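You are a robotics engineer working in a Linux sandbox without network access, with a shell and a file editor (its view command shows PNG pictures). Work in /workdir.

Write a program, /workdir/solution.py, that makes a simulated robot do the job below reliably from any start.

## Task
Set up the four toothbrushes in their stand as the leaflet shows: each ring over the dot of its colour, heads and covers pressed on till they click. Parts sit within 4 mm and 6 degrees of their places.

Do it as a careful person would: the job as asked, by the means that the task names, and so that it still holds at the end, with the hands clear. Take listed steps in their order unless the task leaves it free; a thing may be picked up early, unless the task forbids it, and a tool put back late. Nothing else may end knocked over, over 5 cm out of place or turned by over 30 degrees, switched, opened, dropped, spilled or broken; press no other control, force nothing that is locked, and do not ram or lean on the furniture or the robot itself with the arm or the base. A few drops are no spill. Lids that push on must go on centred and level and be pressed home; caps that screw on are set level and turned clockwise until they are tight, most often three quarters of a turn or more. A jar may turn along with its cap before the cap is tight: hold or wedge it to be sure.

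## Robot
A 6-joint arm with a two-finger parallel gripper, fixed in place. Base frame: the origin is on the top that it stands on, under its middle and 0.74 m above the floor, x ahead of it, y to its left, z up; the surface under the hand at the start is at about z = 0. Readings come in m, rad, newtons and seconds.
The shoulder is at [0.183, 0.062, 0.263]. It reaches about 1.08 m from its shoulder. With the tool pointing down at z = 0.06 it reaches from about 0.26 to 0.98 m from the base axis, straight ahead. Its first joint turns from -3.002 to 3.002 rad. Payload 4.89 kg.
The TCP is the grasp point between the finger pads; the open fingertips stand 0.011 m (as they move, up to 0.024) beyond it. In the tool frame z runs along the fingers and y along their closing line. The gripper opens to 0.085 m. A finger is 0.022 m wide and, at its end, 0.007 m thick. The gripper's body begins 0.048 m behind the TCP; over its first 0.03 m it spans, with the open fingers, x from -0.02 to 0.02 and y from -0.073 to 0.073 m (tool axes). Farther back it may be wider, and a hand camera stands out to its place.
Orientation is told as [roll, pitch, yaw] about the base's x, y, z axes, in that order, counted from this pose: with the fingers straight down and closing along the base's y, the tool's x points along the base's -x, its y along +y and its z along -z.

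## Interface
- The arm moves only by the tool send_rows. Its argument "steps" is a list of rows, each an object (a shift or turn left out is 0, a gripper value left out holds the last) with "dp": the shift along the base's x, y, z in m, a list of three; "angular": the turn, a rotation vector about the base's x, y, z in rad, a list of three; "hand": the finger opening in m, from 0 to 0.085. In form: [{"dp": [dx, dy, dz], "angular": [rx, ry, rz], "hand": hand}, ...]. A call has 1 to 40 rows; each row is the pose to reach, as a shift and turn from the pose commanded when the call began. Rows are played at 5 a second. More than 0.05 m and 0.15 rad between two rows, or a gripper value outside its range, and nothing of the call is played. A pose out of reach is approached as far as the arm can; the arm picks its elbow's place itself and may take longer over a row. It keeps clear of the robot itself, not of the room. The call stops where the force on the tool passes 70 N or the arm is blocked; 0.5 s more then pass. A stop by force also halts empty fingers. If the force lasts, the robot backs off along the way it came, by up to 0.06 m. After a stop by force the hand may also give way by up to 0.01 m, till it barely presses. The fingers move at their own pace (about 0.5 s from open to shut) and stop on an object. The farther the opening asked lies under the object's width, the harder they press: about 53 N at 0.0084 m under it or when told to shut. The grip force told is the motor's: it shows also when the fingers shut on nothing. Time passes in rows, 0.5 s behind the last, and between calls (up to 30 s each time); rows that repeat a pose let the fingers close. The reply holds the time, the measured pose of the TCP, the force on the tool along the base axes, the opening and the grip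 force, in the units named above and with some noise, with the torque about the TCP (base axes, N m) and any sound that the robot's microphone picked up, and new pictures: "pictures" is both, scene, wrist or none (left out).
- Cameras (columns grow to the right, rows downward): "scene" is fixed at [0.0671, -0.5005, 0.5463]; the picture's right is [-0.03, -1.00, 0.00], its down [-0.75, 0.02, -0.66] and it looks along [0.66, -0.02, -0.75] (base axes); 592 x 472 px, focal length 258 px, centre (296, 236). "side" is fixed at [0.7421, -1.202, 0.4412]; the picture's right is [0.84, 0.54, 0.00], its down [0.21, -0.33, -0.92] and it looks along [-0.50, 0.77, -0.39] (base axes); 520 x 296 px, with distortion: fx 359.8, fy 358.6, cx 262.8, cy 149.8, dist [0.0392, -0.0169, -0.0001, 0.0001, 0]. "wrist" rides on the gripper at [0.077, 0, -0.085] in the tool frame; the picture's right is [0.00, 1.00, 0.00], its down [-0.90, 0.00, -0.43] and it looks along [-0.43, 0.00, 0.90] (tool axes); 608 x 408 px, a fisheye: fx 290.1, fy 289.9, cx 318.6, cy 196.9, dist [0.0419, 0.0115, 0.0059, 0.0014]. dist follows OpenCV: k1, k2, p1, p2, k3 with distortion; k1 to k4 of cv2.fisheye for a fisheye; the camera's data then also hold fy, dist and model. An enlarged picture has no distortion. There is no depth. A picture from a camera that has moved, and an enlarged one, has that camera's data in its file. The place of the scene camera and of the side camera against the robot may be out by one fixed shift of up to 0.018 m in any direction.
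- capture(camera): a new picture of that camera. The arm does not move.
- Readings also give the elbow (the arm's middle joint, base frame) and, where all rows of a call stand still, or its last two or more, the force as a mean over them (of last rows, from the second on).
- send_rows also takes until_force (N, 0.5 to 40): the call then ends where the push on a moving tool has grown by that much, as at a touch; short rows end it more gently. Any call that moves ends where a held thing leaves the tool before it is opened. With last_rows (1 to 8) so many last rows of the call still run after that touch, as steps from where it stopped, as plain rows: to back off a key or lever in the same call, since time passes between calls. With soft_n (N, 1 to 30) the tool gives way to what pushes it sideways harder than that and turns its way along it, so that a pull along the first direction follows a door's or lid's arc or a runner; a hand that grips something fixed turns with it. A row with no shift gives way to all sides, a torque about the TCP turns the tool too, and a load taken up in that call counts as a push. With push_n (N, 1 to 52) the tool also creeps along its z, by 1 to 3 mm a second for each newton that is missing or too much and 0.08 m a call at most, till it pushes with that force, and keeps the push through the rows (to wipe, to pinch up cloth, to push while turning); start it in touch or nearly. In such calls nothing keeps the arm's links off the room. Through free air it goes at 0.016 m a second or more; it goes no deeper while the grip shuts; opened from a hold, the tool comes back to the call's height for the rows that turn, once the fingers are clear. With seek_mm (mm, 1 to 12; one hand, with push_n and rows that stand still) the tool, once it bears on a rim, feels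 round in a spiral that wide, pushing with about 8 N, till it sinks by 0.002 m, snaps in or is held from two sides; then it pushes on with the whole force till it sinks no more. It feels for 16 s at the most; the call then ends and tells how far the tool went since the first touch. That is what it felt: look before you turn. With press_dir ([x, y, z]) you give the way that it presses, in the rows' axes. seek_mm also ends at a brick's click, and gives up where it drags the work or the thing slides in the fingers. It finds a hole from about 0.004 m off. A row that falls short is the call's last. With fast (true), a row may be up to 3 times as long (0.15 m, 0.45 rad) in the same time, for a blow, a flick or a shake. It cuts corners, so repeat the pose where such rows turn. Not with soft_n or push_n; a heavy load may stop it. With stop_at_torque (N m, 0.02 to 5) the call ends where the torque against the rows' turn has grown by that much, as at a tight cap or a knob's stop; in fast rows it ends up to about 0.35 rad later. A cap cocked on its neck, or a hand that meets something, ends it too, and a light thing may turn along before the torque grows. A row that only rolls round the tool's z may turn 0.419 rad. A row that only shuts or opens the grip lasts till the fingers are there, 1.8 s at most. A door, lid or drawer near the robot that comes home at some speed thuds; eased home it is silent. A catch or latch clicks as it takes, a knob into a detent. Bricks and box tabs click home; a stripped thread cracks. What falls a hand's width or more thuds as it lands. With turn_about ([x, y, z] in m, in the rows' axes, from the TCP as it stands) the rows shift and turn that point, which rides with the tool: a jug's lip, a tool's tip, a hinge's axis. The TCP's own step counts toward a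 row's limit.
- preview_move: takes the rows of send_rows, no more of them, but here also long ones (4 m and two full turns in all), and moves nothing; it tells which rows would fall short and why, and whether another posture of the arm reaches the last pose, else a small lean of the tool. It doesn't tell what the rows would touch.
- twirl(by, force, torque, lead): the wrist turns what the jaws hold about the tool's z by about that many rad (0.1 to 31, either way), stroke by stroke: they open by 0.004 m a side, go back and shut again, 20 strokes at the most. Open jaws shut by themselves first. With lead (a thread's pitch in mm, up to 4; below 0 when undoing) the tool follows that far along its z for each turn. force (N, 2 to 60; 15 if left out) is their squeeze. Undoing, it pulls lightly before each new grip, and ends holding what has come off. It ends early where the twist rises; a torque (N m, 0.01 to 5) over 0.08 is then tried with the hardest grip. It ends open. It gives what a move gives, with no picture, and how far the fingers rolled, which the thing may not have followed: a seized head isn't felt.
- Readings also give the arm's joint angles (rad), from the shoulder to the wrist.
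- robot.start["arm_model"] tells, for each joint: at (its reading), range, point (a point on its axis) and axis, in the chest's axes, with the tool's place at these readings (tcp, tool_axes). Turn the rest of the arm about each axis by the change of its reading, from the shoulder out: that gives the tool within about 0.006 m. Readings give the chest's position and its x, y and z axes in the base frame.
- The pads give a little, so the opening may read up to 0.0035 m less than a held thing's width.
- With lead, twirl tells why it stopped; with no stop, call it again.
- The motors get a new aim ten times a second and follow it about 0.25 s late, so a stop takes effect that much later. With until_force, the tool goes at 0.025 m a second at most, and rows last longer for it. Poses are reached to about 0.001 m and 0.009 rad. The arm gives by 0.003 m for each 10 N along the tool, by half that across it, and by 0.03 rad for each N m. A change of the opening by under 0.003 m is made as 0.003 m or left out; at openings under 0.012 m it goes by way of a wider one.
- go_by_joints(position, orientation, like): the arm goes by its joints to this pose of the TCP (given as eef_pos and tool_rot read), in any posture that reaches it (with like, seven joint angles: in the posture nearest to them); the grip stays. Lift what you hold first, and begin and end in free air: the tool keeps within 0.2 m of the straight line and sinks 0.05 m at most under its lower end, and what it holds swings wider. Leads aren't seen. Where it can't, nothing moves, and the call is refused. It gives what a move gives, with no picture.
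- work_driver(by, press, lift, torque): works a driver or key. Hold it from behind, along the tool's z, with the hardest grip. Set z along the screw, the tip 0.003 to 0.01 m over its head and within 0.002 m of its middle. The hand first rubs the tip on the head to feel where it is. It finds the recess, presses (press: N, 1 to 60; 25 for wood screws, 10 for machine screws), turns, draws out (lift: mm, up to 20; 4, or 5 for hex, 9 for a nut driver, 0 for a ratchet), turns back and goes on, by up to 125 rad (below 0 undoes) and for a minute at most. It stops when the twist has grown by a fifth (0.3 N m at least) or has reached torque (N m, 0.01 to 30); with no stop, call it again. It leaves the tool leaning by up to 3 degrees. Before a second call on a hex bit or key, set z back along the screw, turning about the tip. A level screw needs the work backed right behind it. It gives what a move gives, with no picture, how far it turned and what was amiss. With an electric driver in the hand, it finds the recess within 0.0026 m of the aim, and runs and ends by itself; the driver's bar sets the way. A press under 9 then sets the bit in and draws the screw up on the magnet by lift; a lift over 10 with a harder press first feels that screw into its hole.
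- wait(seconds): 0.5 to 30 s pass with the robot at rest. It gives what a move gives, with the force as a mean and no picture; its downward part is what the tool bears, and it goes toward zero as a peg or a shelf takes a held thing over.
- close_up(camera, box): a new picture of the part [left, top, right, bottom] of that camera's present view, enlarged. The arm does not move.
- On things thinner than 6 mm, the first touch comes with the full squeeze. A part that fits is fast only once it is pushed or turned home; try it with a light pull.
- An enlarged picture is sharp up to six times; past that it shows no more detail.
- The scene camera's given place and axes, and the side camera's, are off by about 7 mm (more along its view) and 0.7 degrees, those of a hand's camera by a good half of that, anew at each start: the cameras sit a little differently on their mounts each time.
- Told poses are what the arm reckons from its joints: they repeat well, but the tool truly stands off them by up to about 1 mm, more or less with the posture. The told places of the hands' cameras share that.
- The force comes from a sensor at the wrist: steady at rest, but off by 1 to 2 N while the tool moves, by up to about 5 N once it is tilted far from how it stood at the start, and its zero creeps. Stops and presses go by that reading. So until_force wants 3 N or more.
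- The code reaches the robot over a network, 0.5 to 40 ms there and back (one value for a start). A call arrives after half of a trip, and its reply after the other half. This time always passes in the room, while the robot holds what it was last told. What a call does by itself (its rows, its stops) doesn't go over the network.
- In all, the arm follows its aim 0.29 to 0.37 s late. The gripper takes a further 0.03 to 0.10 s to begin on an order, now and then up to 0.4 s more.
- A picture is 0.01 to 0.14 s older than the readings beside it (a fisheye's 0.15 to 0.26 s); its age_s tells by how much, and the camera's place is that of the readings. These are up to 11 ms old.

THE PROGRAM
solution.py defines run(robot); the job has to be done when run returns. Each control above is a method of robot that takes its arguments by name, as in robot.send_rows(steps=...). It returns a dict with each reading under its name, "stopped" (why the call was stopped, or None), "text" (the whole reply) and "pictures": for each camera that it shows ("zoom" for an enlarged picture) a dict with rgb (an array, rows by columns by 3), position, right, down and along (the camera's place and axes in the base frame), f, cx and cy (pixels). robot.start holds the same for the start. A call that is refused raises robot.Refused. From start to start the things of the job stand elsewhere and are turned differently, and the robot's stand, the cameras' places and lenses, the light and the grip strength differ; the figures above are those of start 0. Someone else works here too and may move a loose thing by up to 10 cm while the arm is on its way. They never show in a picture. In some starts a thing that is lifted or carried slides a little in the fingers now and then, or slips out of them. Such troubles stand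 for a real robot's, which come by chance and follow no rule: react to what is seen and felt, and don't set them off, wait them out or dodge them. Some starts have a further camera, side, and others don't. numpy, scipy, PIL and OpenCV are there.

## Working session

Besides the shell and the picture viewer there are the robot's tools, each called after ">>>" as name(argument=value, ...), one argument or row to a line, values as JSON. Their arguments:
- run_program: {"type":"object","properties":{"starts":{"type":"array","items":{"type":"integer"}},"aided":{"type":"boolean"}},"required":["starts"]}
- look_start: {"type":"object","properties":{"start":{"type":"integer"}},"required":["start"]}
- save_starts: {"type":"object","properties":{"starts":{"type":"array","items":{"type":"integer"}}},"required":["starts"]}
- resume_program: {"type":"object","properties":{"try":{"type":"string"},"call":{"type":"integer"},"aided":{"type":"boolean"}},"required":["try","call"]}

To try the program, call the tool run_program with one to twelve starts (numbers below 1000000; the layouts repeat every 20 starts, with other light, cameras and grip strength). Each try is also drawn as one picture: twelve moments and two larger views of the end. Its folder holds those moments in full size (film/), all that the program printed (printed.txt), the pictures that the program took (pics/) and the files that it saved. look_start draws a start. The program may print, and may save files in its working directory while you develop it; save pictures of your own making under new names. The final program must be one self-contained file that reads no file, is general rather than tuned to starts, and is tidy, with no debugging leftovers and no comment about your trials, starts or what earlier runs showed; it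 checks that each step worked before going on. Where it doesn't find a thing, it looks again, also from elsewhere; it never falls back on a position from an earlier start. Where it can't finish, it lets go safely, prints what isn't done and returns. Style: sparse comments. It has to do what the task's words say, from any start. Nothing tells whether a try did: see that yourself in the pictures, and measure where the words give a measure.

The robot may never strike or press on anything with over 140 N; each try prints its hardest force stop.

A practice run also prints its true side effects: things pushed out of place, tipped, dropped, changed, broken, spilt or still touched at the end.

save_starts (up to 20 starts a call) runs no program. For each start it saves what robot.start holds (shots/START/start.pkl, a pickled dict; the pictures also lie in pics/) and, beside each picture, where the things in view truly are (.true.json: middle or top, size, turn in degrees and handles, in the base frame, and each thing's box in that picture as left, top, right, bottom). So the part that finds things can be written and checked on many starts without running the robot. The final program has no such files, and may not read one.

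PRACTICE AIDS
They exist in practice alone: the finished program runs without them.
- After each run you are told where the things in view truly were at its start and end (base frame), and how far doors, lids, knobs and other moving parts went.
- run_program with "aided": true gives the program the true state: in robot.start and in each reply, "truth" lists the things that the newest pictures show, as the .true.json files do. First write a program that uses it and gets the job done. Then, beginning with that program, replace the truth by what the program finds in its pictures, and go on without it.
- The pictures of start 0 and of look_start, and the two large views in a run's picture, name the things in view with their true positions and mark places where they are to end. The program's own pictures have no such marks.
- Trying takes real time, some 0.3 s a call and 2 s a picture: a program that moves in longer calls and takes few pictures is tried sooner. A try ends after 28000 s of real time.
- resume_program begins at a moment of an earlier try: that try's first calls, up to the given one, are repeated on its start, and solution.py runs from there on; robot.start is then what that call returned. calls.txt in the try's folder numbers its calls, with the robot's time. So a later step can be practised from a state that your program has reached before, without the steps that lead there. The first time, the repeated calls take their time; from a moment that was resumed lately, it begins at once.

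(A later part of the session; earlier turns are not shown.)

>>> run_program(
  starts=[0,2,10,13,16,17],
  aided=true,
)

```text
start 0: the program ran to its end; ended at 1203 s after 621 calls; force stops 0; side effects: none; picture: runs/053_start0/film.png
truly, at the start (base frame, m): toothbrush stand middle [0.351, -0.481, 0.018], turned -157.0 degrees; toothbrush handle middle [0.247, -0.88, 0.078], turned 90.0 degrees; blue marker ring middle [0.409, -0.815, 0.004], turned 111.0 degrees; toothbrush handle middle [0.247, -0.82, 0.078], turned 90.0 degrees; pink marker ring middle [0.323, -0.88, 0.008], turned 90.0 degrees; toothbrush handle middle [0.247, -0.76, 0.078], turned 90.0 degrees; green marker ring middle [0.323, -0.7, 0.008], turned 90.0 degrees; toothbrush handle middle [0.247, -0.7, 0.078], turned 90.0 degrees; orange marker ring middle [0.348, -0.815, 0.008], turned -17.0 degrees; sonic brush head middle [0.324, -0.3, 0.037], turned 90.0 degrees; travel cover middle [0.247, -0.3, 0.047], turned 90.0 degrees; sonic brush head middle [0.324, -0.24, 0.037], turned 90.0 degrees; travel cover middle [0.247, -0.24, 0.047], turned 90.0 degrees; sonic brush head middle [0.324, -0.18, 0.037], turned 90.0 degrees; travel cover middle [0.247, -0.18, 0.047], turned 90.0 degrees; sonic brush head middle [0.324, -0.12, 0.037], turned 90.0 degrees
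truly, at the end (base frame, m): toothbrush stand middle [0.351, -0.481, 0.018], turned -157.0 degrees; toothbrush handle middle [0.268, -0.515, 0.082], turned -157.0 degrees; blue marker ring middle [0.435, -0.447, 0.13], turned -118.0 degrees; toothbrush handle middle [0.324, -0.491, 0.082], turned -158.0 degrees; pink marker ring middle [0.38, -0.469, 0.13], turned -37.0 degrees; toothbrush handle middle [0.38, -0.469, 0.082], turned -157.0 degrees; green marker ring middle [0.324, -0.492, 0.13], turned 171.0 degrees; toothbrush handle middle [0.435, -0.447, 0.082], turned -158.0 degrees; orange marker ring middle [0.268, -0.516, 0.13], turned 76.0 degrees; sonic brush head middle [0.434, -0.446, 0.168], turned -158.0 degrees; travel cover middle [0.435, -0.447, 0.163], turned 152.0 degrees; sonic brush head middle [0.336, -0.358, 0.007], turned -99.0 degrees; travel cover middle [0.324, -0.491, 0.163], turned 121.0 degrees; sonic brush head middle [0.324, -0.491, 0.168], turned -158.0 degrees; travel cover middle [0.268, -0.515, 0.163], turned -106.0 degrees; sonic brush head middle [0.267, -0.515, 0.168], turned -157.0 degrees
The head of the pink brush is not done: the fingers met something on the way down.
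The cover of the pink brush is not done: it was not put on.
real 1397 s, cpu 165 s, pictures 176

start 2: the program ran to its end; ended at 1661 s after 744 calls; force stops 0; side effects: none; picture: runs/053_start2/film.png
truly, at the start (base frame, m): toothbrush stand middle [0.328, -0.578, 0.018], turned -4.0 degrees; toothbrush handle middle [0.297, -0.88, 0.078], turned 90.0 degrees; blue marker ring middle [0.393, -0.742, 0.008], turned 119.0 degrees; toothbrush handle middle [0.297, -0.82, 0.078], turned 90.0 degrees; pink marker ring middle [0.373, -0.88, 0.008], turned 90.0 degrees; toothbrush handle middle [0.297, -0.76, 0.078], turned 90.0 degrees; green marker ring middle [0.373, -0.7, 0.008], turned 90.0 degrees; toothbrush handle middle [0.297, -0.7, 0.078], turned 90.0 degrees; orange marker ring middle [0.373, -0.82, 0.008], turned 90.0 degrees; sonic brush head middle [0.374, -0.3, 0.037], turned 90.0 degrees; travel cover middle [0.297, -0.3, 0.047], turned 90.0 degrees; sonic brush head middle [0.374, -0.24, 0.037], turned 90.0 degrees; travel cover middle [0.297, -0.24, 0.047], turned 90.0 degrees; sonic brush head middle [0.374, -0.18, 0.037], turned 90.0 degrees; travel cover middle [0.297, -0.18, 0.047], turned 90.0 degrees; sonic brush head middle [0.374, -0.12, 0.037], turned 90.0 degrees
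truly, at the end (base frame, m): toothbrush stand middle [0.328, -0.578, 0.018], turned -4.0 degrees; toothbrush handle middle [0.358, -0.579, 0.082], turned -3.0 degrees; blue marker ring middle [0.238, -0.573, 0.13], turned -16.0 degrees; toothbrush handle middle [0.299, -0.576, 0.082], turned -5.0 degrees; pink marker ring middle [0.299, -0.576, 0.13], turned -4.0 degrees; toothbrush handle middle [0.418, -0.584, 0.082], turned -4.0 degrees; green marker ring middle [0.357, -0.579, 0.13], turned 26.0 degrees; toothbrush handle middle [0.238, -0.572, 0.082], turned -5.0 degrees; orange marker ring middle [0.418, -0.585, 0.13], turned -2.0 degrees; sonic brush head middle [0.238, -0.573, 0.168], turned -3.0 degrees; travel cover middle [0.238, -0.572, 0.163], turned -14.0 degrees; sonic brush head middle [0.418, -0.585, 0.168], turned -4.0 degrees; travel cover middle [0.418, -0.584, 0.163], turned -44.0 degrees; sonic brush head middle [0.299, -0.577, 0.168], turned -4.0 degrees; travel cover middle [0.299, -0.576, 0.163], turned 117.0 degrees; sonic brush head middle [0.338, -0.197, 0.011], turned -2.0 degrees
The head of the green brush is not done: there is no way to take hold of it.
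The cover of the green brush is not done: it was not put on.
real 1864 s, cpu 243 s, pictures 198

start 10: the program ran to its end; ended at 2837 s after 983 calls; force stops 0; side effects: none; picture: runs/053_start10/film.png
truly, at the start (base frame, m): toothbrush stand middle [0.324, -0.51, 0.018], turned 97.0 degrees; toothbrush handle middle [0.297, -0.88, 0.078], turned 90.0 degrees; blue marker ring middle [0.396, -0.755, 0.008], turned 163.0 degrees; toothbrush handle middle [0.297, -0.82, 0.078], turned 90.0 degrees; pink marker ring middle [0.373, -0.88, 0.008], turned 90.0 degrees; toothbrush handle middle [0.297, -0.76, 0.078], turned 90.0 degrees; green marker ring middle [0.373, -0.7, 0.008], turned 90.0 degrees; toothbrush handle middle [0.297, -0.7, 0.078], turned 90.0 degrees; orange marker ring middle [0.373, -0.82, 0.008], turned 90.0 degrees; sonic brush head middle [0.374, -0.3, 0.037], turned 90.0 degrees; travel cover middle [0.297, -0.3, 0.047], turned 90.0 degrees; sonic brush head middle [0.374, -0.24, 0.037], turned 90.0 degrees; travel cover middle [0.297, -0.24, 0.047], turned 90.0 degrees; sonic brush head middle [0.374, -0.18, 0.037], turned 90.0 degrees; travel cover middle [0.297, -0.18, 0.047], turned 90.0 degrees; sonic brush head middle [0.374, -0.12, 0.037], turned 90.0 degrees
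truly, at the end (base frame, m): toothbrush stand middle [0.324, -0.51, 0.018], turned 97.0 degrees; toothbrush handle middle [0.336, -0.599, 0.082], turned 97.0 degrees; blue marker ring middle [0.335, -0.599, 0.13], turned 150.0 degrees; toothbrush handle middle [0.327, -0.54, 0.082], turned 98.0 degrees; pink marker ring middle [0.327, -0.54, 0.13], turned 111.0 degrees; toothbrush handle middle [0.32, -0.48, 0.082], turned 96.0 degrees; green marker ring middle [0.32, -0.48, 0.13], turned 88.0 degrees; toothbrush handle middle [0.313, -0.422, 0.082], turned 96.0 degrees; orange marker ring middle [0.314, -0.422, 0.13], turned 48.0 degrees; sonic brush head middle [0.314, -0.422, 0.168], turned 97.0 degrees; travel cover middle [0.313, -0.422, 0.163], turned 102.0 degrees; sonic brush head middle [0.32, -0.48, 0.168], turned 97.0 degrees; travel cover middle [0.32, -0.48, 0.163], turned 97.0 degrees; sonic brush head middle [0.328, -0.54, 0.168], turned 97.0 degrees; travel cover middle [0.327, -0.54, 0.163], turned 97.0 degrees; sonic brush head middle [0.336, -0.599, 0.168], turned 97.0 degrees
The cover of the blue brush is not done: it was not found.
real 3823 s, cpu 1507 s, pictures 265

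start 13: the program ran to its end; ended at 1466 s after 700 calls; force stops 0; side effects: none; picture: runs/053_start13/film.png
truly, at the start (base frame, m): toothbrush stand middle [0.353, -0.544, 0.018], turned 61.0 degrees; toothbrush handle middle [0.247, -0.93, 0.078], turned 90.0 degrees; blue marker ring middle [0.301, -0.837, 0.008], turned 124.0 degrees; toothbrush handle middle [0.247, -0.87, 0.078], turned 90.0 degrees; pink marker ring middle [0.323, -0.93, 0.008], turned 90.0 degrees; toothbrush handle middle [0.247, -0.81, 0.078], turned 90.0 degrees; green marker ring middle [0.323, -0.75, 0.008], turned 90.0 degrees; toothbrush handle middle [0.247, -0.75, 0.078], turned 90.0 degrees; orange marker ring middle [0.404, -0.768, 0.004], turned -126.0 degrees; sonic brush head middle [0.335, -0.355, 0.037], turned 95.0 degrees; travel cover middle [0.259, -0.362, 0.047], turned 95.0 degrees; sonic brush head middle [0.33, -0.295, 0.037], turned 95.0 degrees; travel cover middle [0.253, -0.302, 0.047], turned 95.0 degrees; sonic brush head middle [0.324, -0.235, 0.037], turned 95.0 degrees; travel cover middle [0.248, -0.242, 0.047], turned 95.0 degrees; sonic brush head middle [0.319, -0.176, 0.037], turned 95.0 degrees
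truly, at the end (base frame, m): toothbrush stand middle [0.353, -0.544, 0.018], turned 61.0 degrees; toothbrush handle middle [0.309, -0.623, 0.082], turned 61.0 degrees; blue marker ring middle [0.31, -0.623, 0.13], turned 141.0 degrees; toothbrush handle middle [0.339, -0.571, 0.082], turned 60.0 degrees; pink marker ring middle [0.339, -0.57, 0.13], turned 56.0 degrees; toothbrush handle middle [0.366, -0.518, 0.082], turned 59.0 degrees; green marker ring middle [0.366, -0.519, 0.13], turned 81.0 degrees; toothbrush handle middle [0.396, -0.465, 0.082], turned 61.0 degrees; orange marker ring middle [0.395, -0.465, 0.13], turned 157.0 degrees; sonic brush head middle [0.396, -0.465, 0.168], turned 62.0 degrees; travel cover middle [0.316, -0.488, 0.013], turned -40.0 degrees; sonic brush head middle [0.367, -0.519, 0.168], turned 61.0 degrees; travel cover middle [0.366, -0.518, 0.163], turned 51.0 degrees; sonic brush head middle [0.339, -0.571, 0.168], turned 60.0 degrees; travel cover middle [0.339, -0.571, 0.163], turned 56.0 degrees; sonic brush head middle [0.31, -0.624, 0.168], turned 62.0 degrees
The cover of the orange brush is not done: the fingers met something on the way down.
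real 1624 s, cpu 192 s, pictures 184

start 16: the program ran to its end; ended at 1846 s after 878 calls; force stops 0; side effects: none; picture: runs/053_start16/film.png
truly, at the start (base frame, m): toothbrush stand middle [0.335, -0.499, 0.018], turned -58.0 degrees; toothbrush handle middle [0.301, -0.885, 0.078], turned 92.0 degrees; blue marker ring middle [0.425, -0.806, 0.004], turned -82.0 degrees; toothbrush handle middle [0.299, -0.825, 0.078], turned 92.0 degrees; pink marker ring middle [0.377, -0.882, 0.008], turned 92.0 degrees; toothbrush handle middle [0.296, -0.765, 0.078], turned 92.0 degrees; green marker ring middle [0.37, -0.702, 0.008], turned 92.0 degrees; toothbrush handle middle [0.294, -0.705, 0.078], turned 92.0 degrees; orange marker ring middle [0.453, -0.765, 0.004], turned 176.0 degrees; sonic brush head middle [0.374, -0.3, 0.037], turned 90.0 degrees; travel cover middle [0.297, -0.3, 0.047], turned 90.0 degrees; sonic brush head middle [0.374, -0.24, 0.037], turned 90.0 degrees; travel cover middle [0.297, -0.24, 0.047], turned 90.0 degrees; sonic brush head middle [0.374, -0.18, 0.037], turned 90.0 degrees; travel cover middle [0.297, -0.18, 0.047], turned 90.0 degrees; sonic brush head middle [0.374, -0.12, 0.037], turned 90.0 degrees
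truly, at the end (base frame, m): toothbrush stand middle [0.335, -0.499, 0.018], turned -58.0 degrees; toothbrush handle middle [0.384, -0.575, 0.082], turned -58.0 degrees; blue marker ring middle [0.288, -0.423, 0.13], turned -153.0 degrees; toothbrush handle middle [0.352, -0.524, 0.082], turned -57.0 degrees; pink marker ring middle [0.32, -0.474, 0.13], turned -46.0 degrees; toothbrush handle middle [0.32, -0.474, 0.082], turned -57.0 degrees; green marker ring middle [0.352, -0.524, 0.13], turned -45.0 degrees; toothbrush handle middle [0.288, -0.423, 0.082], turned -57.0 degrees; orange marker ring middle [0.384, -0.575, 0.13], turned 147.0 degrees; sonic brush head middle [0.287, -0.424, 0.168], turned -58.0 degrees; travel cover middle [0.288, -0.423, 0.163], turned -138.0 degrees; sonic brush head middle [0.319, -0.474, 0.168], turned -57.0 degrees; travel cover middle [0.32, -0.474, 0.163], turned -148.0 degrees; sonic brush head middle [0.364, -0.29, 0.011], turned 178.0 degrees; travel cover middle [0.384, -0.575, 0.163], turned -108.0 degrees; sonic brush head middle [0.383, -0.576, 0.168], turned -58.0 degrees
The head of the green brush is not done: there is no way to take hold of it.
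The cover of the green brush is not done: it was not put on.
real 2150 s, cpu 262 s, pictures 211

start 17: the program ran to its end; ended at 677 s after 427 calls; force stops 0; side effects: none; picture: runs/053_start17/film.png
truly, at the start (base frame, m): toothbrush stand middle [0.342, -0.512, 0.018], turned 144.0 degrees; toothbrush handle middle [0.295, -0.864, 0.078], turned 89.0 degrees; blue marker ring middle [0.439, -0.827, 0.004], turned 9.0 degrees; toothbrush handle middle [0.296, -0.804, 0.078], turned 89.0 degrees; pink marker ring middle [0.371, -0.865, 0.008], turned 89.0 degrees; toothbrush handle middle [0.297, -0.744, 0.078], turned 89.0 degrees; green marker ring middle [0.374, -0.685, 0.008], turned 89.0 degrees; toothbrush handle middle [0.298, -0.684, 0.078], turned 89.0 degrees; orange marker ring middle [0.392, -0.811, 0.008], turned -70.0 degrees; sonic brush head middle [0.374, -0.3, 0.037], turned 90.0 degrees; travel cover middle [0.297, -0.3, 0.047], turned 90.0 degrees; sonic brush head middle [0.374, -0.24, 0.037], turned 90.0 degrees; travel cover middle [0.297, -0.24, 0.047], turned 90.0 degrees; sonic brush head middle [0.374, -0.18, 0.037], turned 90.0 degrees; travel cover middle [0.297, -0.18, 0.047], turned 90.0 degrees; sonic brush head middle [0.374, -0.12, 0.037], turned 90.0 degrees
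truly, at the end (base frame, m): toothbrush stand middle [0.342, -0.512, 0.018], turned 144.0 degrees; toothbrush handle middle [0.414, -0.565, 0.082], turned 145.0 degrees; blue marker ring middle [0.414, -0.565, 0.13], turned 81.0 degrees; toothbrush handle middle [0.365, -0.529, 0.082], turned 142.0 degrees; pink marker ring middle [0.365, -0.529, 0.13], turned -147.0 degrees; toothbrush handle middle [0.317, -0.494, 0.082], turned 143.0 degrees; green marker ring middle [0.317, -0.494, 0.13], turned -148.0 degrees; toothbrush handle middle [0.27, -0.459, 0.082], turned 145.0 degrees; orange marker ring middle [0.27, -0.459, 0.13], turned -91.0 degrees; sonic brush head middle [0.27, -0.458, 0.168], turned 144.0 degrees; travel cover middle [0.27, -0.459, 0.163], turned 133.0 degrees; sonic brush head middle [0.318, -0.493, 0.168], turned 144.0 degrees; travel cover middle [0.317, -0.494, 0.163], turned 143.0 degrees; sonic brush head middle [0.366, -0.529, 0.168], turned 143.0 degrees; travel cover middle [0.365, -0.529, 0.163], turned 139.0 degrees; sonic brush head middle [0.415, -0.565, 0.168], turned 144.0 degrees
real 868 s, cpu 41 s, pictures 107
```

```bash
cd /workdir; cp solution_v6_plain.py solution.py; python3 summ.py 053 | cut -c1-150
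```

```text
== 053_start0
136 [greenring 2] LET GO ring row 1 [ 322.9 -644.8  101.3]
137 [greenring 2] Dropped('test drop')
234 [head 1] LET GO head row 2 [ 339.  -302.5  137.5]
235 [head 1] Dropped('test drop')
273 [head 1] Trouble('the fingers met something on the way down')
291 [head 1] Trouble('the fingers met something on the way down')
310 [head 1] Trouble('the fingers met something on the way down')
328 [head 1] Trouble('the fingers met something on the way down')
346 [head 1] Trouble('the fingers met something on the way down')
365 [head 1] Trouble('the fingers met something on the way down')
384 [head 1] Trouble('the fingers met something on the way down')
402 [head 1] Trouble('the fingers met something on the way down')
421 [head 1] Trouble('the fingers met something on the way down')
439 [head 1] Trouble('the fingers met something on the way down')
458 [head 1] Trouble('the fingers met something on the way down')
568 [cover 3] LET GO cover row 3 [ 246.7 -180.5  130.2]
569 [cover 3] Dropped('test drop')
   greenring 2: fit_on×2 carry×2 review×1 search_for×1
   head 1: fit_on×12 review×12 search_for×1 stand_up×11
   cover 3: fit_on×2 review×1 search_for×1
== 053_start2
115 [orangering 3] LET GO ring row 3 [ 364.9 -678.6  128.8]
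116 [orangering 3] Dropped('test drop')
135 [orangering 3] Trouble('it is not where it was')
174 [orangering 3] slid 0.0048
302 [head 1] LET GO head row 12 [ 303.6 -549.1  214.6]
303 [head 1] Dropped('test drop')
399 [head 2] LET GO head row 2 [ 369.2 -231.4  133.7]
400 [head 2] Dropped('test drop')
438 [head 2] HemmedIn('there is no way to take hold of it')
457 [head 2] HemmedIn('there is no way to take hold of it')
478 [head 2] HemmedIn('there is no way to take hold of it')
497 [head 2] HemmedIn('there is no way to take hold of it')
517 [head 2] HemmedIn('there is no way to take hold of it')
536 [head 2] HemmedIn('there is no way to take hold of it')
556 [head 2] HemmedIn('there is no way to take hold of it')
576 [head 2] HemmedIn('there is no way to take hold of it')
597 [head 2] HemmedIn('there is no way to take hold of it')
616 [head 2] HemmedIn('there is no way to take hold of it')
635 [head 2] HemmedIn('there is no way to take hold of it')
   orangering 3: fit_on×3 carry×2 review×2 search_for×1 stand_up×1 park×1
   head 1: fit_on×2 carry×2 review×1 search_for×1 stand_up×1 park×1
   head 2: fit_on×12 review×12 search_for×11 stand_up×11 drag×11
== 053_start10
187 [head 2] LET GO head row 2 [ 359.2 -308.8  154.3]
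188 [head 2] Dropped('test drop')
231 [head 2] HemmedIn('there is no way to take hold of it')
260 [head 2] Trouble('the fingers met something on the way down')
372 [head 0] LET GO head row 3 [391.2 -98.9  94.7]
373 [head 0] Dropped('test drop')
410 [head 0] HemmedIn('there is no way to take hold of it')
445 [head 0] slid 0.0296
487 [cover 3] LET GO cover row 4 [ 322.9 -354.4  297.9]
488 [cover 3] Dropped('test drop')
630 [cover 0] LET GO cover row 3 [ 313.  -107.9  127.9]
631 [cover 0] Dropped('test drop')
962 [cover 0] Missing('it was not found')
   head 2: fit_on×4 carry×2 review×3 search_for×2 stand_up×3 drag×1 park×2
   head 0: fit_on×3 review×2 search_for×2 stand_up×2 drag×1 park×1
   cover 3: fit_on×2 carry×2 review×1 search_for×1 stand_up×1 park×2
   cover 0: fit_on×2 review×2 search_for×1
== 053_start13
88 [handle 0] Trouble('the arm could not get there')
202 [head 3] LET GO head row 4 [ 335.8 -354.9  109.1]
203 [head 3] Dropped('test drop')
332 [cover 3] LET GO cover row 7 [ 375.3 -450.9  304.8]
333 [cover 3] Dropped('test drop')
369 [cover 3] Trouble('the fingers met something on the way down')
389 [cover 3] Trouble('the fingers met something on the way down')
409 [cover 3] Trouble('the fingers met something on the way down')
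430 [cover 3] Trouble('the fingers met something on the way down')
450 [cover 3] Trouble('the fingers met something on the way down')
471 [cover 3] Trouble('the fingers met something on the way down')
491 [cover 3] Trouble('the fingers met something on the way down')
512 [cover 3] Trouble('the fingers met something on the way down')
532 [cover 3] Trouble('the fingers met something on the way down')
553 [cover 3] Trouble('the fingers met something on the way down')
573 [cover 3] Trouble('the fingers met something on the way down')
615 [cover 1] LET GO cover row 3 [ 245.4 -242.3  128.8]
616 [cover 1] Dropped('test drop')
   handle 0: fit_on×2 review×1
   head 3: fit_on×2 review×1 search_for×1
   cover 3: fit_on×12 review×12 search_for×1 stand_up×11
   cover 1: fit_on×2 review×1 search_for×1
== 053_start16
103 [bluering 0] LET GO ring row 19 [ 321.7 -526.8  199.4]
104 [bluering 0] Dropped('test drop')
204 [orangering 3] LET GO ring row 7 [ 394.3 -625.5  185.6]
205 [orangering 3] Dropped('test drop')
269 [head 0] LET GO head row 22 [ 302.7 -400.7  206.9]
270 [head 0] Dropped('test drop')
307 [head 0] slid 0.0173
311 [head 0] slid 0.0046
389 [head 0] Trouble('it would not go in')
401 [head 0] slid 0.0270
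469 [head 2] LET GO head row 11 [ 362.9 -346.3  167.1]
470 [head 2] Dropped('test drop')
514 [head 2] HemmedIn('there is no way to take hold of it')
539 [head 2] HemmedIn('there is no way to take hold of it')
562 [head 2] HemmedIn('there is no way to take hold of it')
586 [head 2] HemmedIn('there is no way to take hold of it')
611 [head 2] HemmedIn('there is no way to take hold of it')
634 [head 2] HemmedIn('there is no way to take hold of it')
657 [head 2] HemmedIn('there is no way to take hold of it')
680 [head 2] HemmedIn('there is no way to take hold of it')
703 [head 2] HemmedIn('there is no way to take hold of it')
728 [head 2] HemmedIn('there is no way to take hold of it')
751 [head 2] HemmedIn('there is no way to take hold of it')
   bluering 0: fit_on×2 carry×2 review×1 search_for×1
   orangering 3: fit_on×2 carry×2 review×1 search_for×1
   head 0: fit_on×3 carry×5 review×2 search_for×1 enter×16 park×1
   head 2: fit_on×12 review×12 search_for×11 stand_up×11 drag×11
== 053_start17
116 [greenring 2] LET GO ring row 4 [ 342.2 -574.4  200.6]
117 [greenring 2] Dropped('test drop')
353 [cover 1] LET GO cover row 3 [ 296.  -179.8  127.9]
354 [cover 1] Dropped('test drop')
   greenring 2: fit_on×2 carry×2 review×1 search_for×1
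   cover 1: fit_on×2 review×1 search_for×1
```

```bash
cd /workdir; echo "--- 0"; awk '$1>=235 && $1<=274' runs/053_start0/trace.txt | grep -v 'fit_slab\|fit tray\|fit stand\|picture\|button\|fit stem' | cut -c1-165 | tail -32; grep -B2 'fingers met something on the way down' runs/053_start0/trace.txt | grep ' rows ' | cut -c1-120 | uniq | head -12; echo "--- 13"; awk '$1>=333 && $1<=370' runs/053_start13/trace.txt | grep -v 'fit_slab\|fit tray\|fit stand\|picture\|button' | cut -c1-165 | tail -26;  grep -B2 'fingers met something on the way down' runs/053_start13/trace.txt | grep ' rows ' | cut -c1-120 | uniq | head -12
```

```text
--- 0
264         fit head [ 364.5 -363.4   -0. ] yaw -48.9 tilt 0.1 share 0.16 | err [28.5 -5.4 25.7] yaw 140.1 (tilt 91)
264         fit head [ 364.5 -363.5   -0. ] yaw -51.2 tilt 0.2 share 0.16 | err [28.4 -5.5 25.7] yaw 137.8 (tilt 91)
264         fit head [ 362.6 -363.     1.5] yaw 4.3 tilt 13.6 share 0.20 | err [22.8  1.7 26.4] yaw -166.7 (tilt 91)
264         fit head [ 362.6 -363.     1.5] yaw 4.3 tilt 13.6 share 0.19 | err [22.8  1.7 26.4] yaw -166.7 (tilt 91)
264         fit head [ 362.5 -363.     1.5] yaw 1.0 tilt 13.6 share 0.18 | err [23.1  1.8 26.4] yaw -170.0 (tilt 91)
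264         = False
264        = False
265       . 2 rows [ 358.7 -352.4  230.6] F [ 0.4 -0.4 -1.6] w 84.8  
265       = False
265      > candidates head ['', ''] [ 345.1 -330.5    0. ] True
265       = ['[ 303.5 -352.6    6.5] yaw 170.4 tilt 91.2', '[ 226.1 -334.5   11.7] yaw -176.2 tilt 92.6', '[ 304.  -354.4    6.2] yaw -0.3 tilt 89.0', '[ 358.7 -185.
265      > examine head
265       > locate_lying head
266        . 19 rows [ 323.6 -371.1  149.8] F [0.8 0.  0.1] w 84.8  
268        . 18 rows [ 328.2 -340.8  149.8] F [ 0.3 -0.4 -0.6] w 84.8  
269        fit head [ 303.7 -352.5    6.2] yaw -100.7 tilt 90.9 share 0.53 | err [ 0.1  0.3 -1.3] yaw 88.3 (tilt 91)
269        = True
269       = True
269     > stand_up head
269      > plan_rescue head
269       = (<<run_path>.Pose object at 0x7f27e60d4410>, True)
270      . 3 rows [ 328.5 -340.4  231. ] F [ 1.1 -0.8 -0.8] w 84.8  
271      . 17 rows [ 331.7 -357.6  227.7] F [-0.5 -1.4  1.2] w 84.8  
271      > grasp head
272       . 7 rows [ 331.9 -356.7   99.2] F [-1.2 -1.   1. ] w 24.5  
273       . 16 rows [ 331.7 -356.7   30.1] F [-0.4 -1.8  1.7] w 24.5  stopped in row 16: the force on the tool changed by as much as was ask
273       ! Trouble('the fingers met something on the way down')
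273      ! Trouble('the fingers met something on the way down')
273     ! Trouble('the fingers met something on the way down')
273    > recover head 1 the fingers met something on the way down
274     . 6 rows [ 331.4 -356.4  243.7] F [-0.8 -0.9  0.8] w 24.5  
274     > review
272       . 7 rows [ 331.9 -356.7   99.2] F [-1.2 -1.   1. ] w 24.5  
273       . 16 rows [ 331.7 -356.7   30.1] F [-0.4 -1.8  1.7] w 24.5  stopped in row 16: the force on the tool changed b
290       . 7 rows [ 328.5 -356.1  100. ] F [ 0.2 -0.6  1. ] w 24.5  
291       . 16 rows [ 327.9 -356.6   30.7] F [-0.2 -0.8  1.7] w 24.5  stopped in row 16: the force on the tool changed b
309       . 7 rows [ 317.6 -354.2  100.4] F [ 2.2 -0.2 -0.7] w 24.5  
310       . 16 rows [ 317.5 -355.    31.2] F [ 2.2 -0.9  0.2] w 24.5  stopped in row 16: the force on the tool changed b
327       . 7 rows [ 335.  -356.3   98.7] F [-0.9 -1.7  2. ] w 24.5  
328       . 16 rows [ 334.9 -358.6   28.8] F [-0.4 -1.2  2.3] w 24.5  stopped in row 16: the force on the tool changed b
345       . 7 rows [ 314.8 -353.4  100.1] F [ 2.6  0.  -0.5] w 24.5  
346       . 16 rows [ 315.5 -355.2   31. ] F [1.3 0.1 0.8] w 24.5  stopped in row 16: the force on the tool changed by a
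364       . 7 rows [ 328.4 -356.    99.6] F [-0.6 -1.   0.5] w 24.0  
365       . 16 rows [ 328.2 -356.6   30.5] F [-0.5 -0.5  2.2] w 24.0  stopped in row 16: the force on the tool changed b
--- 13
359       = ['[ 342.9 -456.2   13. ] yaw -130.0 tilt 89.9', '[ 340.6 -458.8   13.7] yaw 49.8 tilt 90.6']
359      > examine cover
359       > locate_lying cover
360        . 14 rows [ 301.5 -476.8  157. ] F [ 1.   1.1 -0.4] w 85.3  
362        . 24 rows [ 290.5 -485.6  156.6] F [ 1.   0.7 -0.1] w 85.3  
363        fit cover [ 342.9 -455.9   12.1] yaw -129.6 tilt 89.9 share 0.57 | err [-0.9 -0.6 -0.9] yaw 0.4 (tilt 90)
363        fit cover [ 289.7 -518.5   12.4] yaw -130.5 tilt 90.4 share 0.41 | err [ 1.6  2.2 -0.9] yaw -0.5 (tilt 90)
363        fit cover [ 342.9 -455.9   12.1] yaw -129.7 tilt 89.9 share 0.57 | err [-0.9 -0.6 -0.9] yaw 0.3 (tilt 90)
363        = True
363       = True
363     > stand_up cover
363      > plan_rescue cover
363       = (<<run_path>.Pose object at 0x7ffb2674e150>, True)
364      . 2 rows [ 290.6 -485.3  230. ] F [ 0.5  0.5 -0.7] w 85.3  
365      . 27 rows [ 287.3 -506.3  231.9] F [ 0.9  1.8 -0.6] w 85.3  
366      . 18 rows [ 284.4 -518.1  232.6] F [-0.3  2.2 -3.7] w 85.3  
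366      > grasp cover
367       . 5 rows [ 285.2 -517.3  168.6] F [-0.8  1.5 -3.6] w 40.1  
368       . 10 rows [ 284.9 -517.2   80.7] F [-0.5  1.2 -3.7] w 40.1  
369       . 11 rows [ 284.5 -517.6   45.7] F [-1.2  2.1 -2.5] w 40.1  stopped in row 9: the force on the tool changed by as much as was aske
369       ! Trouble('the fingers met something on the way down')
369      ! Trouble('the fingers met something on the way down')
369     ! Trouble('the fingers met something on the way down')
369    > recover cover 3 the fingers met something on the way down
370     . 6 rows [ 284.5 -517.3  246.4] F [ 0.2  1.3 -3.7] w 40.1  
370     > review
368       . 10 rows [ 284.9 -517.2   80.7] F [-0.5  1.2 -3.7] w 40.1  
369       . 11 rows [ 284.5 -517.6   45.7] F [-1.2  2.1 -2.5] w 40.1  stopped in row 9: the force on the tool changed by
388       . 10 rows [ 284.7 -517.6   80.5] F [-0.5  1.5 -3.2] w 40.1  
389       . 11 rows [ 284.6 -517.7   45.2] F [-1.1  1.8 -2.5] w 40.1  stopped in row 10: the force on the tool changed b
408       . 12 rows [ 282.2 -520.6   78.9] F [-0.7  1.8 -4.5] w 40.8  
409       . 11 rows [ 282.3 -520.9   43.5] F [-1.3  1.8 -3.5] w 40.8  stopped in row 10: the force on the tool changed b
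429       . 9 rows [ 286.9 -515.    82.1] F [-0.2  1.3 -3.1] w 40.8  
430       . 11 rows [ 286.9 -514.9   46.1] F [ 0.1  1.9 -0.9] w 40.8  stopped in row 10: the force on the tool changed b
449       . 9 rows [ 287.  -514.7   81.3] F [ 0.2  1.5 -2.7] w 40.1  
450       . 11 rows [ 286.5 -514.6   45.9] F [-0.9  1.7 -2.4] w 40.1  stopped in row 10: the force on the tool changed b
470       . 10 rows [ 284.9 -517.6   80.4] F [-0.3  1.6 -3.4] w 40.1  
471       . 11 rows [ 284.2 -518.1   45.5] F [-1.3  1.8 -2.4] w 40.1  stopped in row 9: the force on the tool changed by
```

```bash
cd /workdir; awk '$1>=76 && $1<=100' runs/053_start13/trace.txt | grep -v 'fit_slab\|fit tray\|fit stand\|picture\|button\|fit ring\|candidates' | cut -c1-130 | head -60; echo; awk '$1>=630' runs/053_start10/trace.txt | grep NEW | head
```

```text
 76        fit handle [ 246.4 -929.8    4.4] yaw -0.5 tilt 0.0 share 0.64 | err [-0.6  0.2 -0.1] yaw -0.5 (tilt 0)
 76        = True
 76       > locate handle 5.1328
 77        . 16 rows [ 242.8 -921.1  204.4] F [0.7 0.4 0.3] w 85.3  
 78        fit handle [ 246.2 -929.8    4.4] yaw -0.6 tilt 0.0 share 0.64 | err [-0.8  0.2 -0.1] yaw -0.6 (tilt 0)
 78        = True
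 78       > locate handle 1.1313
 79        . 26 rows [ 199.8 -730.7  203.1] F [ 0.6  0.6 -0.1] w 85.3  
 80        . 8 rows [ 230.3 -906.6  201.7] F [ 0.5  0.7 -0.2] w 85.3  
 81        fit handle [ 246.3 -930.2    4.4] yaw -0.5 tilt 0.1 share 0.67 | err [-0.6 -0.1 -0.1] yaw -0.5 (tilt 0)
 81        = True
 81       > locate handle 4.1330
 82        . 31 rows [ 245.9 -920.7  204.6] F [1.1 0.6 0.1] w 85.3  
 83        fit handle [ 246.3 -930.     4.4] yaw -0.5 tilt 0.0 share 0.63 | err [-0.7  0.  -0.1] yaw -0.5 (tilt 0)
 83        = True
 83       > locate handle 2.1331
 84        . 31 rows [ 231.7 -905.9  201.2] F [0.6 0.6 0.4] w 85.3  
 85        fit handle [ 246.7 -930.3    4.4] yaw -0.3 tilt 0.1 share 0.52 | err [-0.2 -0.3 -0.1] yaw -0.3 (tilt 0)
 85        fit handle [ 246.3 -930.     4.4] yaw -0.4 tilt 0.2 share 0.60 | err [-0.4 -0.2 -0.1] yaw -0.4 (tilt 0)
 85        = True
 85       > locate handle 6.1371
 86        . 26 rows [ 203.6 -734.4  203. ] F [0.5 0.7 0.1] w 85.3  
 87        . 8 rows [ 242.9 -922.5  205. ] F [1.3 1.  0.4] w 85.3  
 88        fit handle [ 246.2 -929.8    4.4] yaw -0.3 tilt 0.0 share 0.64 | err [-0.8  0.2 -0.1] yaw -0.3 (tilt 0)
 88        = True
 88      > grasp handle
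 88       ! Trouble('the arm could not get there')
 88      ! Trouble('the arm could not get there')
 88     ! Trouble('the arm could not get there')
 88    > recover handle 0 the arm could not get there
 89     . 1 rows [ 243.1 -921.7  242. ] F [0.8 0.2 0.2] w 37.1  
 89     > review
 90      . 21 rows [ 393.9 -544.4  254.4] F [ 0.7 -0.6  0.6] w 85.3  
 91       = [ 351.6 -544.6   -0.3] yaw -28.6 tilt 0.0
 92      . 11 rows [ 320.3 -817.8  229.8] F [0.6 0.4 0.6] w 85.3  
 93       = [ 284.1 -840.3   -0. ] yaw 0.1 tilt 0.0
 94      . 17 rows [ 328.3 -267.7  230.6] F [ 0.6 -0.1  0.4] w 85.3  
 95       = [ 287.6 -269.2   -0. ] yaw 5.4 tilt 0.0
 95      > find_rings
 96       . 16 rows [ 385.8 -768.7  218.8] F [0.7 0.3 0.5] w 85.3  
 98       . 17 rows [ 365.3 -872.7  218.9] F [0.9 0.7 0.2] w 85.3  
 99        = ['[ 300.4 -837.     4.4] yaw -0.0 tilt 0.0', '[ 300.4 -837.     4.4] yaw -0.0 tilt 0.0']
 99        = ['[ 322.5 -929.9    4.4] yaw -0.0 tilt 0.0', '[ 322.5 -929.9    4.4] yaw -0.0 tilt 0.0']
 99        = ['[ 322.2 -750.1    4.4] yaw -0.0 tilt 0.0', '[ 322.2 -750.1    4.4] yaw -0.0 tilt 0.0']
 99        = ['[ 403.5 -768.3   -0. ] yaw -0.0 tilt 0.0', '[ 403.5 -768.3   -0. ] yaw -0.0 tilt 0.0']
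 99    > fit_on handle 0
 99     > pick handle
 99      > plan_grip handle
 99       = grip [ -2.1  -2.1 112.3] [-135.  -22.    0.]
100      . 27 rows [ 242.6 -699.4  203.5] F [0.5 0.5 0.4] w 37.7  
```

```bash
cd /workdir; awk '$1>=66 && $1<=76' runs/053_start13/trace.txt | grep -v 'fit_slab\|fit tray\|fit stand\|picture\|fit ring\|candidates' | cut -c1-130 | tail -24;  awk '$1>=99 && $1<=108' runs/053_start13/trace.txt | grep -v 'picture' | cut -c1-130 | head -20; echo; grep -n 'NEW' runs/053_start10/trace.txt | tail -5;  awk '$1>=626 && $1<=632' runs/053_start10/trace.txt | cut -c1-140 | head -20; cat src/d_view.py | sed -n 1,60p
```

```text
 70      . 5 rows [ 338.  -572.   193.6] F [ 0.7  0.1 -0.3] w 37.1  
 70     > confirm handle
 70      > locate handle
 71       fit handle [ 337.7 -570.1    7.7] yaw -27.8 tilt 0.0 share 0.72 | err [-0.2 -0.1 -0.8] yaw 1.2 (tilt 0)
 71       button -28.5 err 0.5
 71       = True
 71   > install handle 0
 71    > fit_on handle 0
 71     > pick handle
 71      > plan_grip handle
 71       = grip [ -3.5   3.5 111.7] [-45. -12.  -0.]
 72      . 22 rows [ 269.4 -664.1  192.1] F [ 1.   0.6 -0.1] w 37.1  
 73      . 13 rows [ 242.  -924.1  191.2] F [ 0.3  0.6 -0.3] w 37.1  
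 73      > confirm handle
 73       > locate handle
 74        fit handle [ 246.  -929.8    4.4] yaw -0.5 tilt 0.0 share 0.69 | err [-1.   0.2 -0.1] yaw -0.5 (tilt 0)
 74        button None 
 74        = True
 74       > locate handle 3.1325
 75        . 18 rows [ 246.2 -920.5  203.8] F [0.7 0.1 0.6] w 85.3  
 76        fit handle [ 246.4 -929.8    4.4] yaw -0.5 tilt 0.0 share 0.64 | err [-0.6  0.2 -0.1] yaw -0.5 (tilt 0)
 76        button None 
 76        = True
 76       > locate handle 5.1328
 99       > candidates bluering ['', ''] [ 344.1 -838.8   -0. ]
 99        fit ring [ 300.4 -837.     4.4] yaw -0.0 tilt 0.0 share 0.82 | err [-0.6 -0.   0.5] yaw -34.0 (tilt 0)
 99        fit ring [ 300.4 -837.     4.4] yaw -0.0 tilt 0.0 share 0.82 | err [-0.6 -0.   0.5] yaw -34.0 (tilt 0)
 99        = ['[ 300.4 -837.     4.4] yaw -0.0 tilt 0.0', '[ 300.4 -837.     4.4] yaw -0.0 tilt 0.0']
 99       > candidates pinkring ['', ''] [ 344.1 -838.8   -0. ]
 99        fit ring [ 322.5 -929.9    4.4] yaw -0.0 tilt 0.0 share 0.87 | err [-0.5  0.1  0.5] yaw -0.0 (tilt 0)
 99        fit ring [ 322.5 -929.9    4.4] yaw -0.0 tilt 0.0 share 0.87 | err [-0.5  0.1  0.5] yaw -0.0 (tilt 0)
 99        = ['[ 322.5 -929.9    4.4] yaw -0.0 tilt 0.0', '[ 322.5 -929.9    4.4] yaw -0.0 tilt 0.0']
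 99       > candidates greenring ['', ''] [ 344.1 -838.8   -0. ]
 99        fit ring [ 322.2 -750.1    4.4] yaw -0.0 tilt 0.0 share 0.89 | err [-0.8 -0.1  0.5] yaw -0.0 (tilt 0)
 99        fit ring [ 322.2 -750.1    4.4] yaw -0.0 tilt 0.0 share 0.89 | err [-0.8 -0.1  0.5] yaw -0.0 (tilt 0)
 99        = ['[ 322.2 -750.1    4.4] yaw -0.0 tilt 0.0', '[ 322.2 -750.1    4.4] yaw -0.0 tilt 0.0']
 99       > candidates orangering ['', ''] [ 344.1 -838.8   -0. ]
 99        fit ring [ 403.5 -768.3   -0. ] yaw -0.0 tilt 0.0 share 0.79 | err [-0.5 -0.3  0.1] yaw -144.0 (tilt 0)
 99        fit ring [ 403.5 -768.3   -0. ] yaw -0.0 tilt 0.0 share 0.79 | err [-0.5 -0.3  0.1] yaw -144.0 (tilt 0)
 99        fit ring [ 245.9 -987.9   -0. ] yaw -0.0 tilt 0.0 share 0.14 | err [-77.1 -57.9  -3.9] yaw -0.0 (tilt 0)
 99        = ['[ 403.5 -768.3   -0. ] yaw -0.0 tilt 0.0', '[ 403.5 -768.3   -0. ] yaw -0.0 tilt 0.0']
 99    > fit_on handle 0
 99     > pick handle
 99      > plan_grip handle

1397:448        NEW sonic brush head [ 512. -138.   33.] -149.0 0
1512:488       NEW travel cover [ 219. -345.   13.] -158.0 90
1518:489     NEW travel cover [ 254. -330.   13.] 23.0 90
1640:533        NEW travel cover [ 441. -414.   13.] 29.0 90
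1680:551        NEW travel cover [ 440. -415.   43.] -96.0 0
626      . 2 rows [ 315.2 -112.5  129.2] F [ 1.1 -0.9  0.2] w 40.5  
626      > confirm cover
626       > locate cover
627        picture 146
627        fit cover [ 312.6 -110.6    4.4] yaw 6.5 tilt 0.1 share 0.56 | err [  -0.4  311.3 -115.6] yaw -5.5 (tilt 0)
627        = True
627      > grasp cover
628       . 1 rows [ 316.5 -109.8  128.3] F [ 1.2 -0.3  0.2] w 40.5  
629       . 11 rows [ 315.8 -110.1   79.8] F [ 1.4 -0.5  0.9] w 40.5  
630       . 3 rows [ 314.9 -110.4   79.9] F [ 1.5 -0.8  1.1] w 26.0  
630     > put cover 0
630      LET GO cover row 3 [ 313.  -107.9  127.9]
631      . 5 rows [ 312.  -108.4  128.2] F [1.1 0.1 0.2] w 31.7  
631      ! Dropped('test drop')
631     ! Dropped('test drop')
631    > recover cover 0 test drop
632     . 3 rows [ 313.  -108.2  128.3] F [1.4 0.  0.2] w 39.6  


# ---------------------------------------------------------------- pictures

class View:
    """A picture with its camera; `mount` corrects the told place and axes of the camera."""

    def __init__(self, picture, mount=np.zeros(6), tool=None, opening=0.0):
        self.rgb = np.ascontiguousarray(picture['rgb'])
        self.tool, self.opening = tool, opening
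        u, _, vt = np.linalg.svd(np.array([picture[k] for k in ('right', 'down', 'along')], float))
        self.told = Pose(picture['position'], (u @ vt).T)
        self.focal = np.array([picture['f'], picture.get('fy', picture['f'])])
        self.centre = np.array([picture['cx'], picture['cy']]) - 0.5
        self.model, self.dist = picture.get('model'), picture.get('dist')
        self.size = np.array(self.rgb.shape[1::-1])
        self.tone = np.sqrt(self.rgb.astype(np.float32) + 6)
        self.heed, self.slopes = np.ones(self.rgb.shape[:2], np.float32), {}
        self.remount(mount)

    def remount(self, mount):
        self.pose = self.told @ Pose(mount[3:], turn(mount[:3]))
        return self

    def project(self, points):
        q = (np.asarray(points) - self.pose.p) @ self.pose.R
        r = np.maximum(np.hypot(q[..., 0], q[..., 1]), 1e-9)
        if self.model == 'fisheye':
            t = np.arctan2(r, q[..., 2])
            gain = t * np.polyval([*self.dist[3::-1], 1], t * t) / r
        else:
            gain = 1 / np.maximum(q[..., 2], 1e-6)
            if self.dist is not None:
                gain = gain * np.polyval([self.dist[1], self.dist[0], 1], np.minimum(r * gain, 1.2) ** 2)
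        return q[..., :2] * gain[..., None] * self.focal + self.centre

    def inside(self, pixels, border=2):
        return ((pixels >= border) & (pixels <= self.size - 1 - border)).all(-1)

    def scale(self, point):
        """Pixels for each metre at that point."""
        across = unit(np.cross(point - self.pose.p, self.pose.R[:, 1])) * MM
        return np.linalg.norm(self.project(point + across) - self.project(point)) / MM

    def overlook(self, points):
        """From now on, edges within the hull of these points do not count."""
        hull = cv2.convexHull(self.project(points).round().astype(np.int32))
        cv2.fillConvexPoly(self.heed, hull, 0)
        cv2.polylines(self.heed, [hull], True, 0, 4)
        self.slopes.clear()

    def colours(self, points):
        return sample(self.rgb, self.project(points)).astype(float)

    def behind_fingers(self, points):
        if self.tool is None:
            return np.zeros(points.shape[:-1], bool)
        w, tip = self.opening / 2, finger_tip(self.opening)
        eye = self.tool.inverse()(self.pose.p)
        ray = self.tool.inverse()(points) - eye
```

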